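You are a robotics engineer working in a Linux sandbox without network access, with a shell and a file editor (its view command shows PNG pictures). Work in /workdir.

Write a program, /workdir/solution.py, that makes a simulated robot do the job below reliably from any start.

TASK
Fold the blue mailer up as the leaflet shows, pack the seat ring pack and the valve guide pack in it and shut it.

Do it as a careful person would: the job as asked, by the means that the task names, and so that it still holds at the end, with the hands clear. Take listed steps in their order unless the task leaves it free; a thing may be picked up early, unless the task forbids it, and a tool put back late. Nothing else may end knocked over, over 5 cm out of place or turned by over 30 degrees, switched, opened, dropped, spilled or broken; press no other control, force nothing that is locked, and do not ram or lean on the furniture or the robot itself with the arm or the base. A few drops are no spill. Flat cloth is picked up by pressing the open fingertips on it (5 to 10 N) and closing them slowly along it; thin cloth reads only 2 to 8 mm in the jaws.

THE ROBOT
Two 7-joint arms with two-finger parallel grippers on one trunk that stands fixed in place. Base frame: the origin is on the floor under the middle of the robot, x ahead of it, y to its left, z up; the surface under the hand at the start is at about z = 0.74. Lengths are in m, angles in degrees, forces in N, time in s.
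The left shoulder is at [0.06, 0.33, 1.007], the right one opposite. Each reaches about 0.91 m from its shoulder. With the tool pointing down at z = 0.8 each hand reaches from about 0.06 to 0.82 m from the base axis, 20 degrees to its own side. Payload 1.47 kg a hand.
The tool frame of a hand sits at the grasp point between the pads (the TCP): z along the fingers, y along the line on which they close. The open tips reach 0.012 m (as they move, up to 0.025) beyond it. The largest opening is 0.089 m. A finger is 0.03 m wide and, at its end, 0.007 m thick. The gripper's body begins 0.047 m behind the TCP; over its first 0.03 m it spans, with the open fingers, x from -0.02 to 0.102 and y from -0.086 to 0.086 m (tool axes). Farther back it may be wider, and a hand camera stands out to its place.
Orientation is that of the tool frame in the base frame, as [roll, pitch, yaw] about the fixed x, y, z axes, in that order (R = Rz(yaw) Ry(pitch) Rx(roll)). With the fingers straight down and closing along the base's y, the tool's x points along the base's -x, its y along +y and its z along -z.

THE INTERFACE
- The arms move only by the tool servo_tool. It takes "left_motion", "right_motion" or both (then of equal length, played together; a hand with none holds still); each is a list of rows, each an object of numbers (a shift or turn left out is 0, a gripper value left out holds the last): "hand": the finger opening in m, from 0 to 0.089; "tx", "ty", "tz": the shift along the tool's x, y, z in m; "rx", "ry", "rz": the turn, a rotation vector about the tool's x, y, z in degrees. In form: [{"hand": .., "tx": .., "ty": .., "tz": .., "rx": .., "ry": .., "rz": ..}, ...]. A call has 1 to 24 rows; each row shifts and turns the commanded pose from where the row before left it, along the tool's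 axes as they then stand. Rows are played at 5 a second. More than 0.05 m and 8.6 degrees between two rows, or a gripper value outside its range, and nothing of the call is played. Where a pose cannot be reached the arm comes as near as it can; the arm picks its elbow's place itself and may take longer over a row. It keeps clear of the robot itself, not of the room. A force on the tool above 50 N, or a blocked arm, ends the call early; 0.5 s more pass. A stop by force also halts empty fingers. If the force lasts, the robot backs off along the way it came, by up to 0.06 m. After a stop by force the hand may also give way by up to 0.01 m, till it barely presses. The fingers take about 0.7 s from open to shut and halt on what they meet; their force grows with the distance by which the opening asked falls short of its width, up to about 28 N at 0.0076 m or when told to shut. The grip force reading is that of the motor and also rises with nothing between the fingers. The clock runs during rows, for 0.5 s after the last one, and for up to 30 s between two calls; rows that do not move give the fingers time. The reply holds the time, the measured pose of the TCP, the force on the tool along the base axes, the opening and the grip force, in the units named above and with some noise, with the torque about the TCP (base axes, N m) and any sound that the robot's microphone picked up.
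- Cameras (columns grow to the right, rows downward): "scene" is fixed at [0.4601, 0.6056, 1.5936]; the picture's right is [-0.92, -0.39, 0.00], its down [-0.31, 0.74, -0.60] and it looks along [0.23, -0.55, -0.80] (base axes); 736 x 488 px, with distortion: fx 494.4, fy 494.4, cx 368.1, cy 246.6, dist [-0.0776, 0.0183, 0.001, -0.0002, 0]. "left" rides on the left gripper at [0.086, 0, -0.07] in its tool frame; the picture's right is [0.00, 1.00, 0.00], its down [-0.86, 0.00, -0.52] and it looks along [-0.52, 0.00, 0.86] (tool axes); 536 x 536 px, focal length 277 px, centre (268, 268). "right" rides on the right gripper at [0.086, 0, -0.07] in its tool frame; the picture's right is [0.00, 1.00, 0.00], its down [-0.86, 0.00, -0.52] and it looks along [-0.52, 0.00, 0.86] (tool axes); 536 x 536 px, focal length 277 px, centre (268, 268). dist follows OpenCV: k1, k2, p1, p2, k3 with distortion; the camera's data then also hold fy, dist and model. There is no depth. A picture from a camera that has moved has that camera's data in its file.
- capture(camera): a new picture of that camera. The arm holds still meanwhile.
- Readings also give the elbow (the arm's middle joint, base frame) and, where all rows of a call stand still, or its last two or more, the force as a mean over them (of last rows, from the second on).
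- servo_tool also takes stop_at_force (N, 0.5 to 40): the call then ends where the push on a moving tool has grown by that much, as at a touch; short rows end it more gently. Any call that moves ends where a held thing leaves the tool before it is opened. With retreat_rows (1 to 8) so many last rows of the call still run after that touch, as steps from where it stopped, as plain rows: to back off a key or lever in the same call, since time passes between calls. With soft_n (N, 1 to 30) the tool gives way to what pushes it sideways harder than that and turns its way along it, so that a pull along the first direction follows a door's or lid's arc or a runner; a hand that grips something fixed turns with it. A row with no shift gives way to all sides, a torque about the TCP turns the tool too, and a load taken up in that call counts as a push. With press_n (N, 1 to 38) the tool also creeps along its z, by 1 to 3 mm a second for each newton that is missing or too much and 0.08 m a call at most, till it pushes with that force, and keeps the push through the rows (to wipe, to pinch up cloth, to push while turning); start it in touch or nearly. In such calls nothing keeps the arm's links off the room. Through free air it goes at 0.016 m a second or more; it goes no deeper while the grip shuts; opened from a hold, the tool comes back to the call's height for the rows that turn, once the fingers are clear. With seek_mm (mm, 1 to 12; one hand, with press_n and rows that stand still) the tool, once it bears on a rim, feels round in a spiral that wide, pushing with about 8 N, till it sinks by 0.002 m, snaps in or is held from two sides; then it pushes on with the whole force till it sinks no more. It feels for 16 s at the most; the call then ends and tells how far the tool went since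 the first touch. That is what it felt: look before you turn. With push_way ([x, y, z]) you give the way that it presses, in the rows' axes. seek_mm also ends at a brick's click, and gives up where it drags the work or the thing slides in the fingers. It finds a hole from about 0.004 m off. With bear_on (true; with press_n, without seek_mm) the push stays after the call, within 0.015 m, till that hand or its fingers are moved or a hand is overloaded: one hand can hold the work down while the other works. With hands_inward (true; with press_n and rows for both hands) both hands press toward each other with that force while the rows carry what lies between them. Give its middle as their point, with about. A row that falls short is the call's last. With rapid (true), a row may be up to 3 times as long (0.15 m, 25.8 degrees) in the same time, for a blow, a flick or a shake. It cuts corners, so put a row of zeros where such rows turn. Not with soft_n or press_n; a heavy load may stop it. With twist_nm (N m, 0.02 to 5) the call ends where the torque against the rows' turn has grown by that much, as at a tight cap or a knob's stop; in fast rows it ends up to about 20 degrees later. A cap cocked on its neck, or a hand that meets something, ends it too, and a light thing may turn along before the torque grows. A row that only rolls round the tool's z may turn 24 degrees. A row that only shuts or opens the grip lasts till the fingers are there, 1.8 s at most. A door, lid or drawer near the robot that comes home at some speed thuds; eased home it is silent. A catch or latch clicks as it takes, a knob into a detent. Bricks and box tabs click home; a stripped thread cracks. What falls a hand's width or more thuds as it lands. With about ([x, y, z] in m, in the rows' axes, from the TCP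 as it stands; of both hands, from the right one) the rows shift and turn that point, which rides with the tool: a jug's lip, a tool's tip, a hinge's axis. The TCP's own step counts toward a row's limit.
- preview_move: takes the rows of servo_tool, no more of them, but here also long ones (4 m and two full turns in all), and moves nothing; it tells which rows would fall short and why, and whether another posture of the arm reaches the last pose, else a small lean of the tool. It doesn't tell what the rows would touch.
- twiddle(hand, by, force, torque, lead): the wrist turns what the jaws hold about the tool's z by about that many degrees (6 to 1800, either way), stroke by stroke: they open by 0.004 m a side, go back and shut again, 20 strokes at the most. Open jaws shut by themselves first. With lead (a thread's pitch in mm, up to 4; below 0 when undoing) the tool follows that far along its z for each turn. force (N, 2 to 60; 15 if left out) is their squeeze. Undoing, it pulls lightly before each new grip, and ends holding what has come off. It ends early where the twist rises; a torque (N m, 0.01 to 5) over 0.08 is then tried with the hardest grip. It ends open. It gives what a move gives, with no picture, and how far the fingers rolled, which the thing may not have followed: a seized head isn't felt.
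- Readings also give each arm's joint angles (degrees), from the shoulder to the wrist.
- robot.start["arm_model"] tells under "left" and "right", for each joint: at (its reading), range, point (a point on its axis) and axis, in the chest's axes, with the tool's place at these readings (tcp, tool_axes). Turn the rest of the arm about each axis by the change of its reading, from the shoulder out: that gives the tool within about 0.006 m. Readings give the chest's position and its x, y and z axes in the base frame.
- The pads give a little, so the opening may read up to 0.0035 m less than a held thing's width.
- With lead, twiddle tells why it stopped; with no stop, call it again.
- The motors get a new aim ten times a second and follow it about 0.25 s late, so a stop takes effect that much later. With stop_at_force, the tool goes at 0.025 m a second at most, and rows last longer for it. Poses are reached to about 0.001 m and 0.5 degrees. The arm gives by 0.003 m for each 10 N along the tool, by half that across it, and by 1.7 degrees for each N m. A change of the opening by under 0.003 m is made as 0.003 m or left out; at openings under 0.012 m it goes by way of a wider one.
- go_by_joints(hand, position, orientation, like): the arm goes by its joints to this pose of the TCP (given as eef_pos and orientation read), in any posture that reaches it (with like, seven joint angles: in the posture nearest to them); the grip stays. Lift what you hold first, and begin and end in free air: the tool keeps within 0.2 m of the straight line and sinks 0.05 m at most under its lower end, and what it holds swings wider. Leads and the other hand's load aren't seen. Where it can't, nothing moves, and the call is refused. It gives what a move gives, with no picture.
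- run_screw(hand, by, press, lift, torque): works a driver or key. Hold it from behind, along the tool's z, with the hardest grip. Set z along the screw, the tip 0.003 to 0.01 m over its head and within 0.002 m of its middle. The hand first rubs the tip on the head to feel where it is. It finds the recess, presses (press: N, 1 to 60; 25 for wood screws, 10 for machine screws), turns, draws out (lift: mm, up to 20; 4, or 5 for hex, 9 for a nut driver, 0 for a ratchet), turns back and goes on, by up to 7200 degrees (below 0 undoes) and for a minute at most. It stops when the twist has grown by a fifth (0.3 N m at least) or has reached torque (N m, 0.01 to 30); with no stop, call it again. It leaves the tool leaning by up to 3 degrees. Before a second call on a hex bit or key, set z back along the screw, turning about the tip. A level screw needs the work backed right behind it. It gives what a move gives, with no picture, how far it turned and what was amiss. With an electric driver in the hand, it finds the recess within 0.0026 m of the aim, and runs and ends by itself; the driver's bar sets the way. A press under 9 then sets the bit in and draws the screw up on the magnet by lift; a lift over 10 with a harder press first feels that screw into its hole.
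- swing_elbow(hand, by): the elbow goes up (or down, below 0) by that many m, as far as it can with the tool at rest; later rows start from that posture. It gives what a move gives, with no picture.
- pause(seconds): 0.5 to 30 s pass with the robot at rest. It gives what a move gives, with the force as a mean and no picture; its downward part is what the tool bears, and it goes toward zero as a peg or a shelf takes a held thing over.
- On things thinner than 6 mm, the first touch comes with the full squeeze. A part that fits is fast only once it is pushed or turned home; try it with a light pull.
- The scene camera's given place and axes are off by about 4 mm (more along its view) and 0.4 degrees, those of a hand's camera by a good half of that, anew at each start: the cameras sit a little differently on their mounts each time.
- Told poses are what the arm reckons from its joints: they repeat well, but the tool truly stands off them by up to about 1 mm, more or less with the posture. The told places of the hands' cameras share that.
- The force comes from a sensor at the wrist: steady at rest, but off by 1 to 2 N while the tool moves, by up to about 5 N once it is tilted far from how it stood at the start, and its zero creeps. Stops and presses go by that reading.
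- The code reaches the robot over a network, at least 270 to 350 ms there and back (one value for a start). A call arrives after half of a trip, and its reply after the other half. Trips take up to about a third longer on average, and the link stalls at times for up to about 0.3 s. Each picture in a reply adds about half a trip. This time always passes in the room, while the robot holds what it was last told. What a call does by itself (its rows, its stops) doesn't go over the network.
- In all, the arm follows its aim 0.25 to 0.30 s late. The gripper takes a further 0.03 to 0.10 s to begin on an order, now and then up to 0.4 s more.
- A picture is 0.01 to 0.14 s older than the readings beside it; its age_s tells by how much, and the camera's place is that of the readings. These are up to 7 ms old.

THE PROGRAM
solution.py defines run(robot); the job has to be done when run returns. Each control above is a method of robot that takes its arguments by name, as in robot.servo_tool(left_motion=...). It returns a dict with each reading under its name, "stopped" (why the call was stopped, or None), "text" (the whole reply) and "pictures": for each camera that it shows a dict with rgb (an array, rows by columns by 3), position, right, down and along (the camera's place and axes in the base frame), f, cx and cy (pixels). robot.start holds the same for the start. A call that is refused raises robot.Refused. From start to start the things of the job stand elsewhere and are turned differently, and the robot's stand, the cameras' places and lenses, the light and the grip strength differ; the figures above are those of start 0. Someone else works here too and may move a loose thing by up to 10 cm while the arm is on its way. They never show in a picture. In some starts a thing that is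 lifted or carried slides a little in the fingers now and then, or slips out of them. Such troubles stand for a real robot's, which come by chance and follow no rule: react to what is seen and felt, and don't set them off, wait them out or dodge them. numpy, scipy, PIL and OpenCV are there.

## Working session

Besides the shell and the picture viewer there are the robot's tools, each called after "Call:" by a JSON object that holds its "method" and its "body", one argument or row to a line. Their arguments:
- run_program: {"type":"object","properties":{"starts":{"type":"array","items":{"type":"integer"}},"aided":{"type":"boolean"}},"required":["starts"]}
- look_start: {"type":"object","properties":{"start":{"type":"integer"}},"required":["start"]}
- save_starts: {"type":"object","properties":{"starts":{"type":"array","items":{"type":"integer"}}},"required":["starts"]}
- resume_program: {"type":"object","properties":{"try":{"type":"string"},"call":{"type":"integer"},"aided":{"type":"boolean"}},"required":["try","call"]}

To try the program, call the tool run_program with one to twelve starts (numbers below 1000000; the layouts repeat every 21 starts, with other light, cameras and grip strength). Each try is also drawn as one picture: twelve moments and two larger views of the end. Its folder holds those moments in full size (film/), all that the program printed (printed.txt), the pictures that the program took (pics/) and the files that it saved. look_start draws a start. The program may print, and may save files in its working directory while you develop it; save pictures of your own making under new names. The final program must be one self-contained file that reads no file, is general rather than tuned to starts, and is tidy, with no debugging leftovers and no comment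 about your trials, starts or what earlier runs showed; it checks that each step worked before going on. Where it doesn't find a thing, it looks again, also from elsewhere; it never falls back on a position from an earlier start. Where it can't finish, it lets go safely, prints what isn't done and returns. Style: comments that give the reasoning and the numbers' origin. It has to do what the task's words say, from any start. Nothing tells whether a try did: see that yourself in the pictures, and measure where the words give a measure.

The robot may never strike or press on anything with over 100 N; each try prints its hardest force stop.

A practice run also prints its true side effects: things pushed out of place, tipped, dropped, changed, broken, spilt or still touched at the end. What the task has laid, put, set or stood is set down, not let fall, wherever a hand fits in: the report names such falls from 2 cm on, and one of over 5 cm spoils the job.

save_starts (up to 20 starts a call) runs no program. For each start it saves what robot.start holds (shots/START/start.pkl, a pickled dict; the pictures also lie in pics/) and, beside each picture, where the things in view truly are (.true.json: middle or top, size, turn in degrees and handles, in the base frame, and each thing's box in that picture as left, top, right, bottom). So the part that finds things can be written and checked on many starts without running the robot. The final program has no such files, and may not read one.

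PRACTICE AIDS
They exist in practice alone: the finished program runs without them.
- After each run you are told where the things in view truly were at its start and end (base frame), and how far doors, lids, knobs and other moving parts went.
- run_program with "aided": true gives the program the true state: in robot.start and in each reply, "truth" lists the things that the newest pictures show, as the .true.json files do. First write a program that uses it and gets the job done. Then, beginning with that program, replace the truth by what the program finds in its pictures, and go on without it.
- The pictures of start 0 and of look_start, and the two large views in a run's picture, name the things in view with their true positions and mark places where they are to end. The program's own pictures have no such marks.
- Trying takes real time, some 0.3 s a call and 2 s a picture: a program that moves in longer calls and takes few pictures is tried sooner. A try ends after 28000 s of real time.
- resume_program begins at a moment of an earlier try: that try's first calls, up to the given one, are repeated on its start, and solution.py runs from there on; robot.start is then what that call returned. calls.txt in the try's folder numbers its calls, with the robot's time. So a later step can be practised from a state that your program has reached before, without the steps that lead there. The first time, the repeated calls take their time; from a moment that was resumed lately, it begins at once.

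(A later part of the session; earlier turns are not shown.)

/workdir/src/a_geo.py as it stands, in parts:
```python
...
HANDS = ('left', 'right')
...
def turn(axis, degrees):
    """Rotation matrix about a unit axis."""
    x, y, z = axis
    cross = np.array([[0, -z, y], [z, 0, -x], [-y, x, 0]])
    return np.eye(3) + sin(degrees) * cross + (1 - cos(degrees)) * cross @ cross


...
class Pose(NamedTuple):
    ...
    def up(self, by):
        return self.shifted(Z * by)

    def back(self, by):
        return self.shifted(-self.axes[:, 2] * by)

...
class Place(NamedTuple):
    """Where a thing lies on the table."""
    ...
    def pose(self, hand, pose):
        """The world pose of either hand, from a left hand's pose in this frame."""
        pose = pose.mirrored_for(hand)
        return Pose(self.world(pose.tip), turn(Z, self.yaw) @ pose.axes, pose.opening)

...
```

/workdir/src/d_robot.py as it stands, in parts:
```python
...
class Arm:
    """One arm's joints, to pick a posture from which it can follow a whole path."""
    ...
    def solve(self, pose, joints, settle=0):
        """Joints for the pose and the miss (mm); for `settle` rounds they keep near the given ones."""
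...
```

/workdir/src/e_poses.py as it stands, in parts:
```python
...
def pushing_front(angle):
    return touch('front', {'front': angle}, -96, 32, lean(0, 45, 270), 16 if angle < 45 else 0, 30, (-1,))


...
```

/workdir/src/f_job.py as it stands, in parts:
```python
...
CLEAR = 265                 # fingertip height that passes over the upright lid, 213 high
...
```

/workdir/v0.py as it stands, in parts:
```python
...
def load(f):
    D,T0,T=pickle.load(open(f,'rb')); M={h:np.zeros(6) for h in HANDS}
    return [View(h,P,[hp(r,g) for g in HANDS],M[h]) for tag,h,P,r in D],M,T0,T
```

Call:
{"method": "run_program", "body": {
  "starts": [0,14],
  "aided": true
}}

```text
start 0: the program ran to its end; ended at 157 s after 74 calls; force stops 0; side effects: none; picture: runs/035_start0/film.png
truly, at the start (base frame, m): blue mailer middle [0.588, 0.089, 0.741], turned -86.0 degrees; seat ring pack middle [0.588, 0.367, 0.748], turned -5.0 degrees; blue mailer inside top [0.592, 0.089, 0.743], turned -86.0 degrees; valve guide pack middle [0.574, -0.251, 0.748], turned -126.0 degrees; blue mailer right front ear middle [0.515, -0.02, 0.741], turned to -0.0 degrees (shut 90.0, open 0.0); blue mailer right inner wall middle [0.6, -0.088, 0.741], turned to 0.0 degrees (shut 90.0, open 0.0); blue mailer right wall top middle [0.598, -0.056, 0.741], turned to 0.0 degrees (shut 90.0, open 0.0); blue mailer right outer wall middle [0.595, -0.024, 0.741], turned to -0.0 degrees (shut 90.0, open 0.0); blue mailer front wall middle [0.507, 0.083, 0.741], turned to 0.0 degrees (shut 90.0, open 0.0); blue mailer left front ear middle [0.501, 0.186, 0.741], turned to -0.0 degrees (shut 90.0, open 0.0); blue mailer right back ear middle [0.675, -0.009, 0.741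], turned to 0.0 degrees (shut 90.0, open 0.0); blue mailer left wall top middle [0.578, 0.233, 0.741], turned to 0.0 degrees (shut 90.0, open 0.0); blue mailer left inner wall middle [0.576, 0.265, 0.741], turned to 0.0 degrees (shut 90.0, open 0.0); blue mailer left outer wall middle [0.58, 0.201, 0.741], turned to -0.0 degrees (shut 90.0, open 0.0); blue mailer back wall middle [0.669, 0.094, 0.741], turned to -0.0 degrees (shut 90.0, open 0.0); blue mailer right lid wing middle [0.756, 0.007, 0.741], turned to 0.0 degrees (shut 90.0, open 0.0)
truly, at the end (base frame, m): blue mailer middle [0.462, 0.047, 0.741], turned -83.0 degrees; seat ring pack middle [0.588, 0.367, 0.748], turned -5.0 degrees; blue mailer inside top [0.466, 0.047, 0.743], turned -83.0 degrees; valve guide pack middle [0.574, -0.251, 0.748], turned -126.0 degrees; blue mailer front wall middle [0.382, 0.038, 0.747], turned to 11.5 degrees (shut 90.0, open 0.0); blue mailer right front ear middle [0.395, -0.064, 0.747], turned to 0.0 degrees (shut 90.0, open 0.0); blue mailer left front ear middle [0.371, 0.14, 0.747], turned to 0.0 degrees (shut 90.0, open 0.0); blue mailer right outer wall middle [0.475, -0.065, 0.742], turned to 0.0 degrees (shut 90.0, open 0.0); blue mailer right wall top middle [0.478, -0.097, 0.742], turned to 0.4 degrees (shut 90.0, open 0.0); blue mailer left outer wall middle [0.449, 0.159, 0.742], turned to 0.4 degrees (shut 90.0, open 0.0); blue mailer right inner wall middle [0.482, -0.129, 0.742], turned to -0.0 degrees (shut 90.0, open 0.0); blue mailer back wall middle [0.537, 0.056, 0.759], turned to 35.7 degrees (shut 90.0, open 0.0); blue mailer right back ear middle [0.548, -0.047, 0.758], turned to 0.0 degrees (shut 90.0, open 0.0); blue mailer left wall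 top middle [0.445, 0.191, 0.742], turned to 0.3 degrees (shut 90.0, open 0.0); blue mailer left back ear middle [0.524, 0.158, 0.758], turned to 0.2 degrees (shut 90.0, open 0.0); blue mailer left inner wall middle [0.442, 0.222, 0.742], turned to -0.0 degrees (shut 90.0, open 0.0)
truly, parts that move: blue mailer right front ear turns from 90 (shut) to 0 (open) degrees: -0 at the start, -0 to -0 on the way, 0 at the end; blue mailer right inner wall turns from 90 (shut) to 0 (open) degrees: 0 at the start, 0 to 0 on the way, -0 at the end; blue mailer right wall top turns from 90 (shut) to 0 (open) degrees: 0 at the start, 0 to 0.4 on the way, 0.4 at the end; blue mailer right outer wall turns from 90 (shut) to 0 (open) degrees: -0 at the start, -0 to 0.1 on the way, 0 at the end; blue mailer front wall turns from 90 (shut) to 0 (open) degrees: 0 at the start, 0 to 28.9 on the way, 11.5 at the end; blue mailer left front ear turns from 90 (shut) to 0 (open) degrees: -0 at the start, -0 to 0.1 on the way, 0 at the end; blue mailer right back ear turns from 90 (shut) to 0 (open) degrees: 0 at the start, 0 to 0 on the way, 0 at the end; blue mailer left wall top turns from 90 (shut) to 0 (open) degrees: 0 at the start, 0 to 0.3 on the way, 0.3 at the end
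Not done, from the front wall on: a pose is out of reach.
CRASH

start 14: the program ran to its end; ended at 158 s after 74 calls; force stops 0; side effects: none; picture: runs/035_start14/film.png
truly, at the start (base frame, m): blue mailer middle [0.44, 0.065, 0.741], turned -59.0 degrees; seat ring pack middle [0.495, 0.361, 0.748], turned 54.0 degrees; blue mailer inside top [0.444, 0.067, 0.743], turned -59.0 degrees; valve guide pack middle [0.526, -0.215, 0.748], turned 1.0 degrees; blue mailer left inner wall middle [0.348, 0.216, 0.741], turned to 0.0 degrees (shut 90.0, open 0.0); blue mailer right front ear middle [0.426, -0.064, 0.741], turned to -0.0 degrees (shut 90.0, open 0.0); blue mailer left wall top middle [0.365, 0.189, 0.741], turned to 0.0 degrees (shut 90.0, open 0.0); blue mailer left back ear middle [0.455, 0.195, 0.741], turned to 0.0 degrees (shut 90.0, open 0.0); blue mailer left outer wall middle [0.382, 0.161, 0.741], turned to -0.0 degrees (shut 90.0, open 0.0); blue mailer front wall middle [0.371, 0.023, 0.741], turned to 0.0 degrees (shut 90.0, open 0.0); blue mailer right outer wall middle [0.499, -0.031, 0.741], turned to -0.0 degrees (shut 90.0, open 0.0); blue mailer right wall top middle [0.516, -0.058, 0.741], turned to 0.0 degrees (shut 90.0, open 0.0); blue mailer left lid wing middle [0.53, 0.229, 0.741], turned to 0.0 degrees (shut 90.0, open 0.0); blue mailer right inner wall middle [0.533, -0.085, 0.741], turned to 0.0 degrees (shut 90.0, open 0.0); blue mailer left front ear middle [0.318, 0.111, 0.741], turned to -0.0 degrees (shut 90.0, open 0.0); blue mailer back wall middle [0.51, 0.108, 0.741], turned to -0.0 degrees (shut 90.0, open 0.0)
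truly, at the end (base frame, m): blue mailer middle [0.417, 0.081, 0.741], turned -82.0 degrees; seat ring pack middle [0.495, 0.361, 0.748], turned 54.0 degrees; blue mailer inside top [0.421, 0.082, 0.743], turned -82.0 degrees; valve guide pack middle [0.526, -0.215, 0.748], turned 1.0 degrees; blue mailer left lid wing middle [0.543, 0.192, 0.807], turned to 0.7 degrees (shut 90.0, open 0.0); blue mailer left inner wall middle [0.393, 0.256, 0.742], turned to -0.0 degrees (shut 90.0, open 0.0); blue mailer left wall top middle [0.397, 0.225, 0.742], turned to 0.4 degrees (shut 90.0, open 0.0); blue mailer left back ear middle [0.477, 0.193, 0.758], turned to 0.3 degrees (shut 90.0, open 0.0); blue mailer left outer wall middle [0.402, 0.192, 0.742], turned to 0.4 degrees (shut 90.0, open 0.0); blue mailer left front ear middle [0.325, 0.172, 0.749], turned to 0.0 degrees (shut 90.0, open 0.0); blue mailer tuck flap middle [0.615, 0.108, 0.853], turned to -0.0 degrees (shut 90.0, open 0.0); blue mailer lid middle [0.555, 0.1, 0.807], turned to 0.4 degrees (shut 90.0, open 0.0); blue mailer back wall middle [0.492, 0.091, 0.759], turned to 36.7 degrees (shut 90.0, open 0.0); blue mailer right inner wall middle [0.441, -0.094, 0.742], turned to -0.0 degrees (shut 90.0, open 0.0); blue mailer front wall middle [0.338, 0.07, 0.749], turned to 14.7 degrees (shut 90.0, open 0.0); blue mailer right lid wing middle [0.568, 0.008, 0.807], turned to 0.0 degrees (shut 90.0, open 0.0)
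truly, parts that move: blue mailer left inner wall turns from 90 (shut) to 0 (open) degrees: 0 at the start, 0 to 0 on the way, -0 at the end; blue mailer right front ear turns from 90 (shut) to 0 (open) degrees: -0 at the start, -0 to -0 on the way, 0 at the end; blue mailer left wall top turns from 90 (shut) to 0 (open) degrees: 0 at the start, 0 to 0.5 on the way, 0.4 at the end; blue mailer left back ear turns from 90 (shut) to 0 (open) degrees: 0 at the start, 0 to 0.3 on the way, 0.3 at the end; blue mailer left outer wall turns from 90 (shut) to 0 (open) degrees: -0 at the start, -0 to 0.4 on the way, 0.4 at the end; blue mailer front wall turns from 90 (shut) to 0 (open) degrees: 0 at the start, 0 to 34.7 on the way, 14.7 at the end; blue mailer right outer wall turns from 90 (shut) to 0 (open) degrees: -0 at the start, -0 to 0.1 on the way, 0 at the end; blue mailer right wall top turns from 90 (shut) to 0 (open) degrees: 0 at the start, 0 to 0.3 on the way, 0.3 at the end
Not done, from the front wall on: a pose is out of reach.
```

```bash
cd /workdir; ls -la --time-style=full-iso runs/035_start0/log.txt runs/035_start14/log.txt runs/035_start0/fit_0*.pkl runs/035_start14/fit_0*.pkl | cut -c40-; cat runs/035_start0/log.txt; tail -12 runs/035_start0/trace.txt; cat runs/035_start14/log.txt;  tail -22 runs/035_start14/trace.txt | cut -c1-250
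```

```text
2-25 12:43:56.771564536 +0000 runs/035_start0/fit_008.pkl
2-25 12:44:39.711905856 +0000 runs/035_start0/fit_018.pkl
2-25 12:45:03.273760592 +0000 runs/035_start0/fit_024.pkl
2-25 12:45:18.756006849 +0000 runs/035_start0/fit_030.pkl
2-25 12:45:52.153926288 +0000 runs/035_start0/fit_043.pkl
2-25 12:46:14.699859534 +0000 runs/035_start0/fit_049.pkl
2-25 12:47:03.068505141 +0000 runs/035_start0/fit_059.pkl
2-25 12:47:23.185869812 +0000 runs/035_start0/fit_065.pkl
2-25 12:47:46.706365409 +0000 runs/035_start0/log.txt
2-25 12:43:57.618724925 +0000 runs/035_start14/fit_008.pkl
2-25 12:44:39.642358572 +0000 runs/035_start14/fit_018.pkl
2-25 12:44:55.758444750 +0000 runs/035_start14/fit_024.pkl
2-25 12:45:11.495447752 +0000 runs/035_start14/fit_030.pkl
2-25 12:45:41.192117192 +0000 runs/035_start14/fit_043.pkl
2-25 12:46:00.206361517 +0000 runs/035_start14/fit_049.pkl
2-25 12:46:48.328182360 +0000 runs/035_start14/fit_059.pkl
2-25 12:47:11.006349728 +0000 runs/035_start14/fit_065.pkl
2-25 12:47:37.462365071 +0000 runs/035_start14/log.txt
STEP 0 finding the mailer call 0 t0
  fit 8 survey  562/672 err [0.1, -0.5] 0.4
  fit 8 survey  687/689 err [-0.7, 0.7] 0.4 [0.7, -0.6, -7.6, -0.1, 0.2, -0.4] [2.1, -0.3, -2.7, 0.0, -0.2, -0.0]
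STEP 1 sliding it to the edge call 8 t14
  fit 18 line_up  192/206 err [-0.1, 0.2] 0.3
  fit 24 line_up  197/211 err [-0.3, 0.7] -0.2
  fit 30 line_up  184/199 err [-0.6, 0.3] -0.0
  fit 43 calibrate  567/605 err [-0.5, 0.2] -0.1
  fit 43 calibrate  574/606 err [-0.4, 0.2] -0.1 [-0.9, -1.2, -7.4, -0.1, 0.1, -0.4] [2.6, -0.6, -3.6, 0.1, -0.2, 0.1]
STEP 2 lifting the lid call 43 t82
  fit 49 lift_back  298/366 err [-1.1, -1.8] 0.0
  fit 59 lift_back  327/364 err [-1.5, -1.4] 0.4 back=36
STEP 3 the front wall call 59 t125
  fit 65 fold_front  289/337 err [-1.6, -1.2] 0.3 back=36
   ! 68 right hand out of reach, approached as far as the arm can: row 6 (row 6: the arm would meet the robot's body; short by 0.006 m and 0.0 degrees)
  FAILED: a pose is out of reach
  clear_hands 68 None
   ! 74 right hand out of reach, approached as far as the arm can: row 2 (row 2: the arm would meet the robot's body; short by 0.029 m and 0.0 degrees)
  FAILED: a pose is out of reach
Traceback (most recent call last):
  File "solution.py", line 1424, in run
    if STOP > 50: job.clear_hands()
                  ~~~~~~~~~~~~~~~^^
  File "solution.py", line 1401, in clear_hands
    log('  clear_hands', s.robot.n, repr(sys.exc_info()[1])); super().clear_hands()
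                                                              ~~~~~~~~~~~~~~~~~~~^^
  File "solution.py", line 926, in clear_hands
    self.retire(hand)
    ~~~~~~~~~~~^^^^^^
  File "solution.py", line 868, in retire
    self.go({hand: [pose.up(max(0, CLEAR - pose.tip[2])), aside(pose)] for hand, pose in now.items()},
    ~~~~~~~^^^^^^^^^^^^^^^^^^^^^^^^^^^^^^^^^^^^^^^^^^^^^^^^^^^^^^^^^^^^^^^^^^^^^^^^^^^^^^^^^^^^^^^^^^^
  File "solution.py", line 859, in go
    self.robot.move({hand: [frame.pose(hand, pose) for pose in ([way] if isinstance(way, Pose) else way)]
    ~~~~~~~~~~~~~~~^^^^^^^^^^^^^^^^^^^^^^^^^^^^^^^^^^^^^^^^^^^^^^^^^^^^^^^^^^^^^^^^^^^^^^^^^^^^^^^^^^^^^^
  File "solution.py", line 685, in move
    self.play({hand: poses[first:first + 24] for hand, poses in rows.items()})
    ~~~~~~~~~^^^^^^^^^^^^^^^^^^^^^^^^^^^^^^^^^^^^^^^^^^^^^^^^^^^^^^^^^^^^^^^^^
  File "solution.py", line 709, in play
    raise Stopped(trouble)
<run_path>.Stopped: a pose is out of reach

END 74 t157
    self.robot.move({hand: [frame.pose(hand, pose) for pose in ([way] if isinstance(way, Pose) else way)]
    ~~~~~~~~~~~~~~~^^^^^^^^^^^^^^^^^^^^^^^^^^^^^^^^^^^^^^^^^^^^^^^^^^^^^^^^^^^^^^^^^^^^^^^^^^^^^^^^^^^^^^
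                     for hand, way in ways.items()}, **options)
                     ^^^^^^^^^^^^^^^^^^^^^^^^^^^^^^^^^^^^^^^^^^
  File "solution.py", line 685, in move
    self.play({hand: poses[first:first + 24] for hand, poses in rows.items()})
    ~~~~~~~~~^^^^^^^^^^^^^^^^^^^^^^^^^^^^^^^^^^^^^^^^^^^^^^^^^^^^^^^^^^^^^^^^^
  File "solution.py", line 709, in play
    raise Stopped(trouble)
<run_path>.Stopped: a pose is out of reach

# END 74 t157
STEP 0 finding the mailer call 0 t0
  fit 8 survey  907/951 err [1.3, -0.6] -0.5
  fit 8 survey  952/956 err [0.4, 1.0] -0.5 [-1.4, 2.7, -2.3, 0.1, -0.1, 0.2] [-0.5, 1.2, 1.6, 0.1, -0.0, 0.1]
STEP 1 sliding it to the edge call 8 t15
  fit 18 line_up  206/222 err [-0.2, 0.9] -0.2
  fit 24 line_up  189/211 err [0.3, 1.0] 0.3
  fit 30 line_up  180/197 err [0.8, 1.4] -0.6
  fit 43 calibrate  555/605 err [0.3, 1.2] -0.5
  fit 43 calibrate  553/602 err [0.3, 1.1] -0.5 [-1.3, 3.6, -2.0, -0.0, -0.1, 0.1] [-0.9, 0.2, 2.3, 0.3, -0.1, 0.2]
STEP 2 lifting the lid call 43 t78
  fit 49 lift_back  296/359 err [0.2, 0.4] -0.6
  fit 59 lift_back  306/340 err [-0.6, -0.2] -0.1 back=37
STEP 3 the front wall call 59 t121
  fit 65 fold_front  266/320 err [-0.5, -0.1] -0.2 back=37
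   ! 68 right hand out of reach, approached as far as the arm can: row 7 (row 7: the arm would meet the robot's body; short by 0.007 m and 0.0 degrees)
  FAILED: a pose is out of reach
  clear_hands 68 None
END 74 t158
57 t121 lift_back R [-148.5, -46.0, 75.4] w30.3 [-0.6, -0.2, -0.3] B [3.2, -1.6] 0/0 back=37
#   fit 59 lift_back  306/340 err [-0.6, -0.2] -0.1 back=37
# STEP 3 the front wall call 59 t121
60 t128 retire L [-39.5, 229.0, 265.6] w0.0 [0.5, -1.1, -1.1] R [177.7, -373.8, 266.4] w30.3 [-0.2, -0.2, -0.1] B [-0.6, -0.2] -0/0 back=37
61 t129 approach L [15.1, 228.8, 265.4] w0.0 [-0.1, -1.3, -0.5] [8, -19, -22, 130, 28, 78, -20] B [-0.6, -0.2] -0/0 back=37
62 t134 approach R [176.6, -374.9, 265.0] w30.3 [-0.3, -0.2, 0.1] [-24, -16, 30, 143, 24, 7, 74] B [-0.6, -0.2] -0/0 back=37
63 t138 approach L [14.9, 50.9, 57.2] w0.0 [0.3, -1.3, -0.6] R [-138.7, -32.3, 46.5] w30.3 [-0.4, 0.1, 0.0] B [-0.6, -0.2] -0/0 back=37
#   fit 65 fold_front  266/320 err [-0.5, -0.1] -0.2 back=37
66 t141 fold_front L [15.0, 49.3, 23.1] w0.0 [0.3, -1.1, -0.5] R [-104.6, -31.6, 12.4] w30.3 [-0.3, -0.2, -0.1] B [-0.5, -0.1] -0/0 back=37
67 t143 fold_front L [16.1, 48.9, 4.0] w0.0 [-3.8, 1.0, 13.4] R [-83.4, -31.2, -8.2] w30.3 [-0.3, -0.1, 0.2] B [-0.5, -0.1] -0/0 back=37
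#    ! 68 right hand out of reach, approached as far as the arm can: row 7 (row 7: the arm would meet the robot's body; short by 0.007 m and 0.0 degrees)
68 t145 overbend L [17.1, 48.3, 5.0] w0.0 [-2.4, 0.1, 14.8] R [-76.9, -32.0, 37.5] w30.7 [-1.2, -0.9, -4.2] B [1.5, -1.1] 1/1 front=34 back=37
   bearing left [2.1, -1.6, 6.9]
#   FAILED: a pose is out of reach
#   clear_hands 68 None
69 t146 release L [17.2, 48.3, 4.9] w0.0 [-2.4, -0.1, 14.6] B [1.5, -1.1] 1/1 front=35 back=37
70 t148 release L [14.6, 78.1, 38.7] w0.0 [-0.3, -1.2, -0.7] B [5.8, 9.8] 7/8 front=15 back=37
71 t150 retire L [14.2, 229.1, 258.9] w0.0 [0.3, -1.2, -0.2] B [6.8, 9.8] 7/8 front=15 back=37
72 t152 release R [-78.3, -31.3, 40.0] w50.3 [-0.3, -0.1, -0.2] B [5.8, 9.8] 7/4 front=15 back=37
73 t153 release R [-113.4, -31.4, 75.0] w50.3 [-0.1, 0.2, 0.1] B [4.8, 9.8] 7/0 front=15 back=37
74 t158 retire R [173.9, -374.0, 265.2] w50.3 [-0.2, 0.3, -0.3] B [4.8, 9.8] 7/0 front=15 back=37
# END 74 t158
```

```bash
cd /workdir; grep -n "def " ops.py; sed -n '/def fold_front/,/^def /p' ops.py; cat runs/035_start0/calls.txt | tail -12; grep -n "^6[0-8] " runs/035_start0/trace.txt; cat chk.py | head -80
```

```text
1:def drag(b,goal,gyaw):
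9:        def W(p,f): return b.o+np.r_[d*f,0]+RZ(b.yaw+dy*f)@A(*p,0)/1000
19:def raise_back(b):
23:    def Q(a,r=150,dz=0): return at(b,S,spot('base',{},0,0)*0+A(52.5-r*cosd(a)-1.5*sind(a),45,1.5+r*sind(a)-1.5*cosd(a)+dz),R,W,off)
33:def front_wall(b):
37:    def Q(a): return at(b,S,touch('front',{'front':a},-96,32,R,16 if a<45 else 0,W,(-1,)),R,W)
38:    def arc(a0,a1,**k): b.go(right=[Q(a) for a in np.linspace(a0,a1,int(abs(a1-a0)/10)+2)],step=0.01,**k)
44:def back_wall(b):
48:    def Q(a,v=None):
51:    def arc(a0,a1,**k): b.go(right=[Q(a) for a in np.linspace(a0,a1,int(abs(a1-a0)/6)+2)],step=0.015,**k)
56:def J(b,h): return np.round(b.last[h+'_joint angles']).astype(int).tolist()
57:def take_wall(b,H,goal=None):
64:def ears(b,S):
74:def nudge_back(b,S,top=95):
80:def side(b,H,S):
86:def side_end(b,H,S):
97:def let_go(b,H):
99:def park(b,h,spin=180):
101:def side_up(b,H,S):
111:def pack_in(b,H,name,w0,v):
126:def shove(b,H):
131:def top_grip(w,z=147,v=5,out=32,a=89):
134:def wing_pose(e,gap=0):
137:def hold_tuck(b,H,ph):
141:def drop_tuck(b,H):
143:def wing(b,S):
151:def tuck_grip(ph,w=0.0):
154:def pin_pose(z,u=5):
157:def pin(b,S):
161:def unpin(b,S):
163:def bend_tuck(b,H):
168:def straddle(th,near,r1,w=None,ph=None,v=12):
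174:def close(b,H):
63 139.4 s servo_tool
64 139.7 s capture
65 140.2 s capture
66 142.8 s servo_tool
67 144.8 s servo_tool
68 146.9 s servo_tool
69 148.2 s servo_tool
70 149.7 s servo_tool
71 152.4 s servo_tool
72 154.0 s servo_tool
73 155.2 s servo_tool
74 156.9 s servo_tool
54:60 t130 retire L [-86.2, 261.6, 264.4] w0.0 [-0.2, -0.1, 0.1] R [136.5, -342.8, 264.7] w29.5 [0.6, 1.7, -1.3] B [-1.5, -1.4] 0/0 back=36
55:61 t132 approach L [-33.9, 260.8, 264.7] w0.0 [-0.3, 0.5, -0.2] [6, -19, -21, 130, 28, 78, -22] B [-1.5, -1.4] 0/0 back=36
56:62 t136 approach R [136.1, -340.6, 265.0] w29.5 [0.3, 2.0, -1.2] [-29, -16, 36, 142, 29, 7, 72] B [-1.5, -1.4] 0/0 back=36
57:63 t139 approach L [16.5, 51.2, 58.4] w0.0 [-0.2, 0.5, -0.2] R [-139.4, -31.9, 46.7] w29.5 [0.1, 2.2, -1.1] B [-1.5, -1.4] 0/0 back=36
59:66 t143 fold_front L [15.3, 49.5, 22.7] w0.0 [0.1, 0.7, -0.2] R [-103.1, -32.7, 12.9] w29.5 [0.5, 1.9, -1.2] B [-1.6, -1.2] 0/0 back=36
60:67 t145 fold_front L [16.1, 49.4, 4.4] w0.0 [-4.2, 2.9, 13.2] R [-83.2, -32.3, -8.1] w29.5 [0.5, 1.5, -0.4] B [-0.6, -1.2] 0/0 back=36
62:68 t147 overbend L [17.2, 48.8, 5.2] w0.0 [-3.0, 1.6, 14.3] R [-79.9, -32.5, 31.6] w30.4 [-1.5, 0.6, -4.9] B [1.4, -2.2] 0/1 front=28 back=36
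import re
src=open('lib1.py').read().replace("LOG=open('log.txt','w')","LOG=None")
exec(src); exec(open('geo.py').read())
from scipy.spatial import cKDTree
def boxes(w):
    "hand as boxes in mm relative to the middle of the tips: (name,x0,x1,y0,y1,z0,z1)"
    h=w*500; tl=tiplen(w)*1000; B=[]
    for s in (1,-1):
        for d0,d1,t in ((0,18,7),(18,38,11),(38,48,17),(48,56,23),(56,62,30),(62,80,45-3*w/0.089)):
            y=sorted([s*h,s*(h+t)]); B.append(('tip' if d0==0 else 'fin%d'%d0,-15,15,*y,-d1,-d0))
    for n,x0,x1,y,z0,z1 in (('body',-37,37,55,-150,-47),('dark',-62,-37,35,-120,-80),('cam',70,102,16,-97,-65),('brk',37,102,16,-150,-97),('wrist',-43,43,43,-290,-150)):
        B.append((n,x0,x1,-y,y,z0-tl,z1-tl))
    return B
_c={}
def cloud(w):
    k=round(w,3)
    if k not in _c:
        P=[];N=[]
        for n,*b in boxes(w):
            st=2.5 if n=='tip' or n.startswith('fin') else 5
            g=[np.linspace(b[i],b[i+1],max(2,int((b[i+1]-b[i])/st)+1)) for i in (0,2,4)]
            I=np.stack(np.meshgrid(*[np.arange(len(a)) for a in g],indexing='ij'),-1).reshape(-1,3)
            I=I[((I==0)|(I==[len(a)-1 for a in g])).any(1)]
            P.append(np.stack([g[i][I[:,i]] for i in range(3)],-1)); N+=[n]*len(I)
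        _c[k]=(np.vstack(P),np.array(N))
    return _c[k]
def pts(pose):
    tip,R,w=pose; P,N=cloud(w); return P@R.T+tip,N
def polydist(q,poly):
    poly=np.array(poly,float); a=poly; b=np.roll(poly,-1,0); e=b-a
    d=q[:,None]-a; t=np.clip((d*e).sum(-1)/((e*e).sum(-1)+1e-9),0,1); dist=np.linalg.norm(d-t[...,None]*e,axis=-1).min(1)
    c=((a[:,1]>q[:,None,1])!=(b[:,1]>q[:,None,1]))&(q[:,None,0]<a[:,0]+e[:,0]*(q[:,None,1]-a[:,1])/np.where(e[:,1]==0,1e-9,e[:,1]))
    return np.where(c.sum(1)%2==1,0,dist)
def clear(pose,ang,lim=12,edge=None):
    P,N=pts(pose); out={}
    for n in PANELS:
        R,t=fold(n,ang); q=(P-t)@R; m=np.abs(q[:,2]-1.5)<lim+2
        if not m.any(): continue
        d=np.hypot(polydist(q[m,:2],PANELS[n][3]),np.maximum(0,np.abs(q[m,2]-1.5)-1.5))
        for part in set(N[m][d<lim]): out[(n,part)]=d[N[m]==part].min()
    z=P[:,2] if edge is None else np.where(P[:,0]>edge,P[:,2],np.hypot(P[:,0]-edge,np.maximum(P[:,2],0)))
    for part in set(N[z<lim]): out[('table',part)]=z[N==part].min()
    res={}
    for (n,part),d in out.items():
        k=(n,'fin' if part.startswith('fin') else part)
        if k not in res or d<res[k][0]: res[k]=(d,part)
    return ' '.join('%s/%s=%.0f'%(k[0],p,d) for k,(d,p) in sorted(res.items(),key=lambda x:x[1][0]))
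def apart(a,b):
    P,N=pts(a);Q,M=pts(b); d,i=cKDTree(P).query(Q); j=d.argmin(); return '%s-%s=%.0f'%(N[i[j]],M[j],d[j])
def mir(p): return (MIR@p[0],MIR@p[1]@MIR,p[2])
LIKE=[20,20,0,90,0,70,-150]
def reach(path,centres=((0.40,-0.08),(0.40,0.12),(0.53,-0.08),(0.53,0.12)),like=LIKE,hand='left'):
    a=Arm(ARM[hand]); 
    for c in centres:
        q=np.array(like,float); Q=[];E=[]
        for i,(tip,R,w) in enumerate(path):
            p=np.array([*c,0.74])+np.array(tip)/1000-R[:,2]*tiplen(w)
            q,e=a.ik(p,R,q,like if i==0 else None,it=120 if i==0 else 40); Q.append(q);E.append(e)
        Q=np.array(Q); print(c,'err %.0fmm'%(max(E)*1000),' '.join('%d..%d'%(lo,hi) for lo,hi in zip(Q.min(0),Q.max(0))))
def draw(states,fn='pics/d.png',S=0.9):
    "states: list of (angles,[poses]); views from the front, the left and above"
    cols=[]
    for ang,poses in states:
        col=[]
        for V in (np.array([[0,-1,0],[0,0,-1],[1,0,0]]),np.array([[1,0,0],[0,0,-1],[0,-1,0]]),np.array([[0,-1,0],[-1,0,0],[0,0,-1]])):
            im=np.full((300,400,3),255,np.uint8); o=np.array([200,270 if V[1,2] else 190])
            def px(P): return np.round((P@V.T)[:,:2]*S+o).astype(np.int32)
            if V[1,2]: cv2.line(im,(0,270),(400,270),(0,120,200),1)
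            for k,(tip,R,w) in enumerate(poses):
                for n,*b in boxes(w):
                    C=np.array([[x,y,z] for x in b[:2] for y in b[2:4] for z in b[4:]])@R.T+tip
                    cv2.polylines(im,[cv2.convexHull(px(C))],True,[(0,0,200),(0,150,0)][k],1)
            for n in PANELS:
                cv2.polylines(im,[px(np.array([spot(n,ang,u,v,1.5) for u,v in PANELS[n][3]]))],True,(200,60,0),1)
            col.append(im)
        cols.append(np.vstack(col))
    cv2.imwrite(fn,np.hstack(cols))
def dense(path,step=15,ang=6):
    out=[path[0]]
    for a,b in zip(path,path[1:]):
```

```bash
cd /workdir; cat v0.py; python3 - <<'E'
import pickle
d=pickle.load(open('shots/0/start.pkl','rb'))
print(d['arm_model']['right']); print(d['text'][:1500])
E
```

```text
import pickle,glob,time,sys
for f in ('a_geo','b_vis','c_find'): exec(open(f'/workdir/src/{f}.py').read())
def hp(r,h):
    R=Rotation.from_euler('xyz',r[h+'_orientation'],degrees=True).as_matrix(); w=r[h+'_width']*1000
    return Pose((np.array(r[h+'_eef_pos'])-TABLE)*1000+R[:,2]*tip_length(w),R,w)
def overlay(v,place,angles,k=1):
    im=cv2.resize(np.ascontiguousarray(v.rgb[:,:,::-1]*(0.5+0.5*v.free[...,None])).astype(np.uint8),None,fx=k,fy=k,interpolation=cv2.INTER_CUBIC)
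    w,p,n=Shape(place,angles).contour(v); o=edge_offsets(v,p,n,2)
    for q,g in zip(p,np.abs(o)<2): cv2.circle(im,tuple(np.round((q+.5)*k-.5).astype(int).tolist()),1,(0,255,0) if g else (0,0,255),-1)
    return im
def load(f):
    D,T0,T=pickle.load(open(f,'rb')); M={h:np.zeros(6) for h in HANDS}
    return [View(h,P,[hp(r,g) for g in HANDS],M[h]) for tag,h,P,r in D],M,T0,T
{'at': [23.19, 1.3, 4.53, 103.41, -0.1, 75.3, -152.18], 'range': [[-175.0, 175.0], [-116.0, 118.0], [-175.0, 175.0], [-3.0, 181.0], [-175.0, 175.0], [-95.0, 178.0], [-175.0, 175.0]], 'point': [[0.06, -0.33, 0.0], [0.06, -0.33, 0.0], [0.0661, -0.3274, 0.2929], [0.1126, -0.303, 0.2917], [0.4233, -0.1397, 0.2797], [0.4233, -0.1397, 0.2797], [0.4905, -0.1044, 0.1827]], 'axis': [[0.0, 0.0, 1.0], [-0.3937, 0.9192, 0.0], [0.0209, 0.0089, 0.9997], [-0.4651, 0.8853, 0.0018], [0.856, 0.4502, -0.2539], [-0.4655, 0.8851, 0.0], [-0.0002, -0.0001, -1.0]], 'slides': [False, False, False, False, False, False, False], 'tcp': [0.4905, -0.1044, 0.0329], 'tool_axes': [[-1.0, 0.0014, 0.0002], [0.0014, 1.0, -0.0001], [-0.0002, -0.0001, -1.0]]}
t: 0.0
left_eef_pos: [0.4015, 0.2322, 1.0772]
left_orientation: [180.0, 0.1, -179.9]
left_ft_force: [0.0, 0.0, 0.0]
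left_ft_torque: [0.0, 0.0, 0.0]
left_width: 0.0887
left_gripper_force: 0.2
left_joint angles: [83.3, -41.4, -46.2, 120.5, -28.7, 90.7, -135.1]
left_elbow: [0.0781, 0.5, 1.2512]
right_eef_pos: [0.4904, -0.1046, 1.0399]
right_orientation: [-180.0, 0.0, 179.9]
right_ft_force: [0.0, 0.0, 0.0]
right_ft_torque: [0.0, 0.0, 0.0]
right_width: 0.0887
right_gripper_force: 0.1
right_joint angles: [23.2, 1.3, 4.5, 103.4, -0.1, 75.3, -152.2]
right_elbow: [0.112, -0.3031, 1.299]
chest position: [-0.0001, 0.0001, 1.0072]
chest axes: [[1.0, -0.0004, 0.0], [0.0004, 1.0, 0.0], [0.0, 0.0, 1.0]]
```

```bash
cd /workdir; sed -n 19,56p ops.py; grep -l "front_wall" runs/*/solution.py 2>/dev/null | head; ls runs/031* runs/033*; grep -n "^6[0-8] " runs/035_start0/trace.txt | head -0; grep -n "^4[4-9] \|^5[0-9] " runs/035_start14/trace.txt | cut -c1-220
```

```text
def raise_back(b):
    refr(b); H,S='left','right'
    hold=at(b,H,[88,45,-3],lean(30,-12,180))
    W=0.03; R=lean(0,45,90); off=(0,W*500+2,0)
    def Q(a,r=150,dz=0): return at(b,S,spot('base',{},0,0)*0+A(52.5-r*cosd(a)-1.5*sind(a),45,1.5+r*sind(a)-1.5*cosd(a)+dz),R,W,off)
    arc=[Q(a) for a in range(0,91,6)]
    hop(b,H,[up(hold,120),hold]); hop(b,S,[Q(0,200,120),Q(0,200,-12)]+arc)
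    b.go(left=up(hold,20),right=Q(0,185,-9)); b.go(left=hold,right=Q(0,150,-9),step=0.006,still=1); b.st('hold')
    b.snap('z0',('scene','right'))
    b.go(right=arc[:8],step=0.012,still=1); b.st('42')
    b.go(right=arc[8:],step=0.012,still=3); b.st('90'); b.snap('z90')
    b.go(right=arc[:6:-1],step=0.012,still=1); b.st('42')
    b.go(left=[up(hold,12),at(b,H,[40,110,100],lean(30,-12,180))],step=0.015); b.st('off')
    b.go(right=arc[6::-1],step=0.012,still=1); b.st('0'); b.snap('z end')
def front_wall(b):
    H,S='left','right'
    R=lean(35,0,180); hold=at(b,H,[15,50,1],R)
    W=0.03; R=lean(0,45,270)
    def Q(a): return at(b,S,touch('front',{'front':a},-96,32,R,16 if a<45 else 0,W,(-1,)),R,W)
    def arc(a0,a1,**k): b.go(right=[Q(a) for a in np.linspace(a0,a1,int(abs(a1-a0)/10)+2)],step=0.01,**k)
    b.go(left=up(hold,25)); b.go(left=up(hold,-3),step=0.006,still=1); b.st('hold')
    b.go(right=[back(cur(b,S),30),back(cur(b,S),120)]); hop(b,S,[back(Q(0),100)]+[Q(a) for a in (0,60,140)])
    b.go(right=[back(up(Q(0),-8),30),up(Q(0),-8)]); b.st('under')
    arc(0,150,still=2); b.st('to'); wait(b,14); b.st('dwelt'); arc(150,65,still=1); b.st('  back')
    b.go(right=[back(cur(b,S),60),up(back(cur(b,S),60),90)]); b.go(left=[up(hold,20),up(back(hold,60),60)])
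def back_wall(b):
    refr(b); H,S='left','right'
    hold=at(b,H,[0,120,1],lean(45,0,180))
    R=lean(40,-12,180)
    def Q(a,v=None):
        f=np.clip((a-112)/20,0,1)
        return at(b,S,touch('lid',{'back':a},168-f*40,(103-f*50) if v is None else v,R,25),R)
    def arc(a0,a1,**k): b.go(right=[Q(a) for a in np.linspace(a0,a1,int(abs(a1-a0)/6)+2)],step=0.015,**k)
    hop(b,S,[up(Q(25,150),100)]+[Q(a) for a in (25,60,100,145)])
    b.go(left=up(hold,25),right=Q(27,150)); b.go(left=hold,right=Q(27),step=0.008,still=1); b.st('hold')
    arc(27,148,still=2); b.st('to'); wait(b,14); b.st('dwelt'); arc(148,66); b.st('  back')
    b.go(right=[Q(66,160),up(Q(66,160),60)]); b.go(left=[up(hold,20),up(back(hold,60),100)])
def J(b,h): return np.round(b.last[h+'_joint angles']).astype(int).tolist()
runs/019_start0/solution.py
runs/020_start0/solution.py
runs/021_start0/solution.py
runs/022_start0/solution.py
runs/023_start0/solution.py
runs/024_start0/solution.py
runs/025_start0/solution.py
runs/026_start0/solution.py
runs/027_start0/solution.py
runs/028_start0/solution.py
runs/031_start0:
calls.txt
film
film.png
log.txt
pics
printed.txt
snaps.png
solution.py

runs/033_start0:
calls.txt
film
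film.png
log.txt
pics
printed.txt
solution.py
trace.txt
38:44 t83 retire L [13.6, 227.1, 265.3] w0.0 [0.2, 0.1, 0.1] R [8.0, -371.9, 265.1] w0.0 [-0.0, -0.1, 0.1] B [0.3, 1.1] -1/0
39:45 t86 approach L [-37.5, 228.5, 265.3] w0.0 [0.9, -0.9, -0.9] [6, -20, -19, 128, 20, 89, -18] B [0.3, 1.1] -1/0
40:46 t91 approach R [184.5, -373.3, 265.6] w0.0 [-0.4, -0.3, -0.1] [40, -17, -40, 140, -48, 11, -49] B [0.3, 1.1] -1/0
41:47 t95 approach L [88.8, 45.5, 57.2] w0.0 [1.0, -0.7, -0.4] R [-121.2, -45.2, 72.9] w30.3 [-0.7, 0.3, 0.0] B [0.3, 1.1] -1/0
43:50 t98 lift_back L [87.0, 45.5, 16.6] w0.0 [0.4, -1.0, -0.9] R [-119.1, -46.0, 2.1] w30.3 [-0.3, -0.2, -0.3] B [0.2, 0.4] -1/0
44:51 t100 lift_back L [89.8, 45.0, 5.6] w0.0 [-3.6, 0.7, 16.7] R [-85.3, -45.9, 2.8] w30.3 [-1.9, 0.0, -0.4] B [3.2, -0.6] 0/1
45:52 t106 lift_back L [90.3, 44.9, 6.1] w0.0 [-3.2, 0.0, 18.2] R [10.0, -45.3, 152.4] w30.3 [-1.9, -0.7, -0.1] B [34.2, -1.0] 0/66 front=5 back=62 lid=4
46:53 t108 lift_back L [90.2, 44.8, 6.0] w0.0 [-3.0, -0.2, 17.6] R [63.1, -45.1, 163.5] w30.3 [-1.2, 0.4, -0.7] B [53.2, -1.2] 0/87 front=5 back=85 lid=3
47:54 t113 lift_back L [90.2, 44.7, 5.7] w0.0 [-2.7, -0.4, 16.9] R [-47.8, -45.3, 112.9] w30.3 [-0.4, 0.0, -0.2] B [16.2, -1.8] 0/41 back=41
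48:55 t116 lift_back L [38.9, 110.1, 99.4] w0.0 [0.5, -0.8, -0.9] B [16.2, -1.8] 0/41 back=41
49:56 t120 lift_back R [-84.8, -45.6, 11.6] w30.3 [-0.3, -0.1, -0.4] B [3.2, -1.6] 0/4 back=37
50:57 t121 lift_back R [-148.5, -46.0, 75.4] w30.3 [-0.6, -0.2, -0.3] B [3.2, -1.6] 0/0 back=37
```

View /workdir/runs/035_start14/film.png

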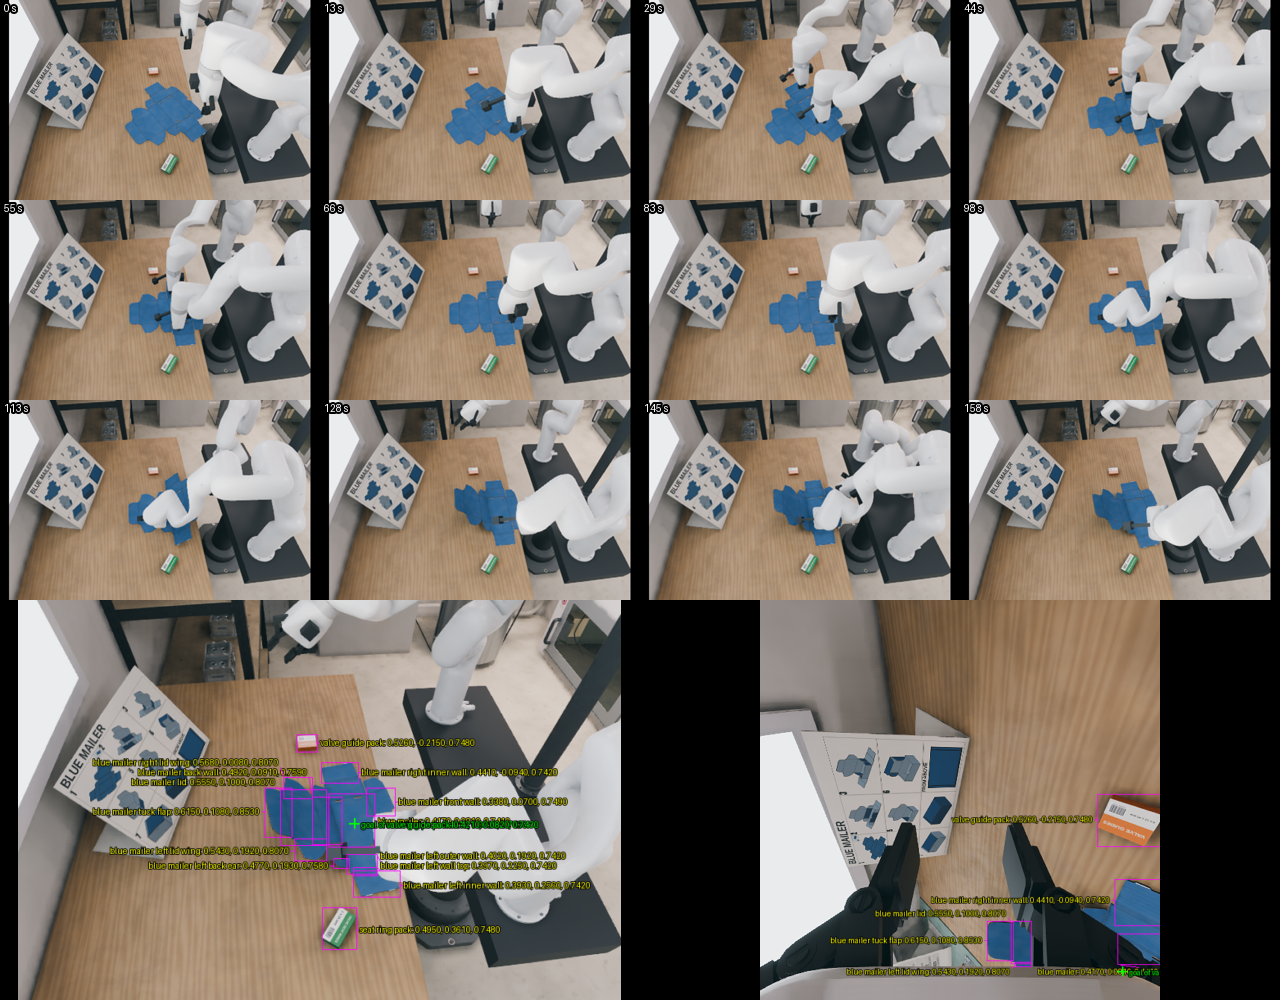

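```bash
cd /workdir; grep -n -i "hop\|under\| to \|^to" runs/019_start0/log.txt | head -20; cat > t5.py <<'E'
import pickle,glob
for f in ('a_geo','b_vis','c_find','d_robot','e_poses','f_job'): exec(open(f'/workdir/src/{f}.py').read())
S=pickle.load(open('shots/0/start.pkl','rb'))
ARMS={h:Arm(S['arm_model'][h],S['chest position']) for h in HANDS}
def chain(arm,joints):
    bend, shift, points = np.eye(3), np.zeros(3), []
    for axis, point, angle in zip(arm.axes, arm.points, np.array(joints) - arm.zero):
        points.append(bend @ point + shift); own = turn(axis, angle); bend, shift = bend @ own, shift + bend @ (point - own @ point)
    return np.array(points)
if __name__=='__main__':
  for P,q in ((Place(450,36,0),[-29,-16,36,142,29,7,72]),(Place(400,72,0),[-24,-16,30,143,24,7,74])):
    a=ARMS['right']; q=np.array(q,float)
    path=[P.pose('right',pushing_front(0).up(-8).back(80))]; path=[path[0].up(CLEAR-path[0].tip[2])]+path+[P.pose('right',pushing_front(x)) for x in (0,16,32,48,80,150)]
    for p in path:
        q,e=a.solve(p,q); print(np.round(p.tip),np.round(q).astype(int),round(e,1),np.round(chain(a,q)[[3,4,6]]).astype(int).tolist())
E
python3 t5.py
```

```text
2:hop right [48.0, 4.0, 26.0, 146.0, -77.0, 46.0, -134.0] margin 35 dq 5 4.5s
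3:under t=83 L [17.8, 49.0, 4.4] [-3.8, 1.5, 15.0] R [-83.2, -31.0, -8.0] [-0.6, 2.4, 0.0] base=[6, -2, 1]/-88/0 BW=37
4:to 140 t=88 L [19.0, 48.9, 4.4] [-1.2, 0.6, 13.2] R [-6.9, -29.6, 46.7] [-2.1, 3.4, 1.6] base=[8, -2, 1]/-87/0 FW=128 BW=37
6:to 150 t=94 L [19.2, 48.9, 4.4] [-0.7, 0.7, 13.1] R [-4.9, -31.4, 39.1] [-4.7, 0.8, 2.7] base=[8, -2, 1]/-87/0 FW=136 LFE=-3 RFE=-3 BW=37
8:to 150 t=101 L [19.3, 48.9, 4.4] [-0.5, 0.7, 13.2] R [-4.9, -31.3, 39.0] [-4.2, 1.1, 2.6] base=[8, -2, 1]/-87/0 FW=136 LFE=-3 RFE=-3 BW=37
11:to 160 t=119 L [20.0, 49.3, 4.5] [0.6, 1.0, 12.6] R [-2.3, -30.7, 32.6] [-5.9, 2.3, 2.3] base=[11, -2, 1]/-86/0 FW=138 LFE=-6 RFE=-6 BW=37
13:to 160 t=126 L [20.3, 49.4, 4.5] [1.4, 1.1, 12.4] R [-2.1, -31.0, 32.5] [-5.5, 2.2, 2.2] base=[13, -3, 1]/-86/0 FW=137 LFE=-5 RFE=-5 BW=36
16:hop right [5.0, 48.0, 5.0, 68.0, 37.0, 79.0, -12.0] margin 61 dq 1 4.1s
18:to 55 t=156 L [1.2, 125.0, 6.3] [-6.9, 3.4, 23.3] R [138.0, -103.3, 83.7] [-2.0, -0.6, 0.6] base=[0, 0, 5]/-85/2 LWT=1 LOW=2 RDW=3 LFE=-1 FW=81 BW=51
19:to 80 t=159 L [1.2, 125.0, 6.3] [-6.7, 3.2, 23.3] R [89.7, -103.3, 113.1] [-0.9, -0.3, 0.1] base=[0, 0, 7]/-85/3 LWT=2 LOW=2 RDW=6 LFE=-1 LBE=-2 D=3 FW=81
20:to 110 t=161 L [1.3, 124.9, 6.3] [-6.3, 2.9, 22.9] R [28.3, -104.0, 115.8] [-0.5, -0.7, 0.6] base=[0, 0, 5]/-85/3 LWT=2 LOW=2 RDW=10 LBE=-1 LFE=-1 D=4 RFE=-1
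21:to 140 t=164 L [1.5, 124.8, 6.3] [-6.1, 2.6, 23.0] R [3.9, -53.4, 61.1] [0.1, -0.5, 1.9] base=[0, 0, 2]/-85/0 LWT=2 RDW=2 LBE=-2 LFE=-1 RBE=-1 D=6 RFE=-1 BW=136
25:to 150 t=176 L [1.9, 124.4, 6.4] [-4.9, 2.1, 22.4] R [-3.4, -53.6, 52.2] [1.9, 0.3, 3.9] base=[-1, 0, 2]/-86/0 LWT=2 RDW=2 LBE=-7 RBE=-7 LFE=-1 D=13 RFE=-1 BW=140
27:to 150 t=186 L [2.3, 123.9, 6.4] [-4.3, 1.7, 21.8] R [-3.8, -53.2, 52.5] [1.5, -0.2, 4.3] base=[-1, -1, 1]/-86/0 LWT=2 RDW=2 LBE=-7 RBE=-7 LFE=-1 D=13 RFE=-1 BW=140
30:to 160 t=208 L [2.8, 123.6, 6.4] [-2.8, 1.0, 21.1] R [-8.3, -52.7, 46.0] [3.1, 0.2, 14.7] base=[-2, -1, 1]/-87/0 LWT=2 LBE=-12 RBE=-11 LFE=-1 RFE=-1 D=18 BW=143
[311.   4. 265.] [ -7 -73  66 143  37  51 124] 0.0 [[-206, -247, 373], [74, -38, 412], [187, 4, 388]]
[311.   4.  48.] [-17 -68 107 150  62  22 131] 0.0 [[-192, -202, 361], [78, -45, 199], [187, 4, 171]]
[367.   4.  -1.] [-40 -64 122 142  74   6 116] 0.0 [[-124, -120, 371], [127, -29, 143], [244, 4, 123]]
[365.   4.  15.] [-36 -64 119 144  71   8 118] 0.0 [[-133, -130, 375], [126, -31, 159], [242, 4, 138]]
[369.   4.  30.] [-35 -63 115 144  69  10 118] 0.0 [[-136, -136, 380], [130, -31, 175], [246, 4, 154]]
[378.   4.  44.] [-35 -62 113 144  68  11 116] 0.0 [[-133, -136, 385], [138, -30, 187], [254, 4, 167]]
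[399.   4.  57.] [-39 -61 111 143  67  10 113] 0.0 [[-117, -127, 394], [157, -25, 199], [275, 4, 180]]
[447.   4.  38.] [-55 -57 120 136  72   2 102] 0.1 [[-53, -92, 406], [203, -12, 178], [324, 4, 162]]
[261.  40. 265.] [ -4 -73  68 138  33  56 133] 0.0 [[-211, -263, 370], [30, -12, 418], [137, 40, 388]]
[261.  40.  48.] [-10 -73 105 145  55  32 142] 0.0 [[-212, -232, 338], [36, -20, 207], [137, 40, 171]]
[317.  40.  -1.] [-27 -72 116 141  64  18 133] 0.0 [[-174, -159, 336], [86, -12, 152], [194, 40, 123]]
[315.  40.  15.] [-25 -71 113 142  62  20 134] 0.0 [[-178, -167, 342], [85, -12, 168], [192, 40, 138]]
[319.  40.  30.] [-24 -70 111 142  61  22 133] 0.0 [[-178, -171, 348], [88, -12, 183], [196, 40, 154]]
[328.  40.  44.] [-24 -70 108 142  60  22 131] 0.0 [[-175, -169, 354], [95, -10, 195], [204, 40, 167]]
[349.  40.  57.] [-28 -68 107 142  60  21 128] 0.0 [[-162, -156, 362], [114, -6, 206], [225, 40, 180]]
[397.  40.  38.] [-41 -66 113 137  64  13 119] 0.0 [[-116, -113, 370], [158, 3, 184], [274, 40, 162]]
```

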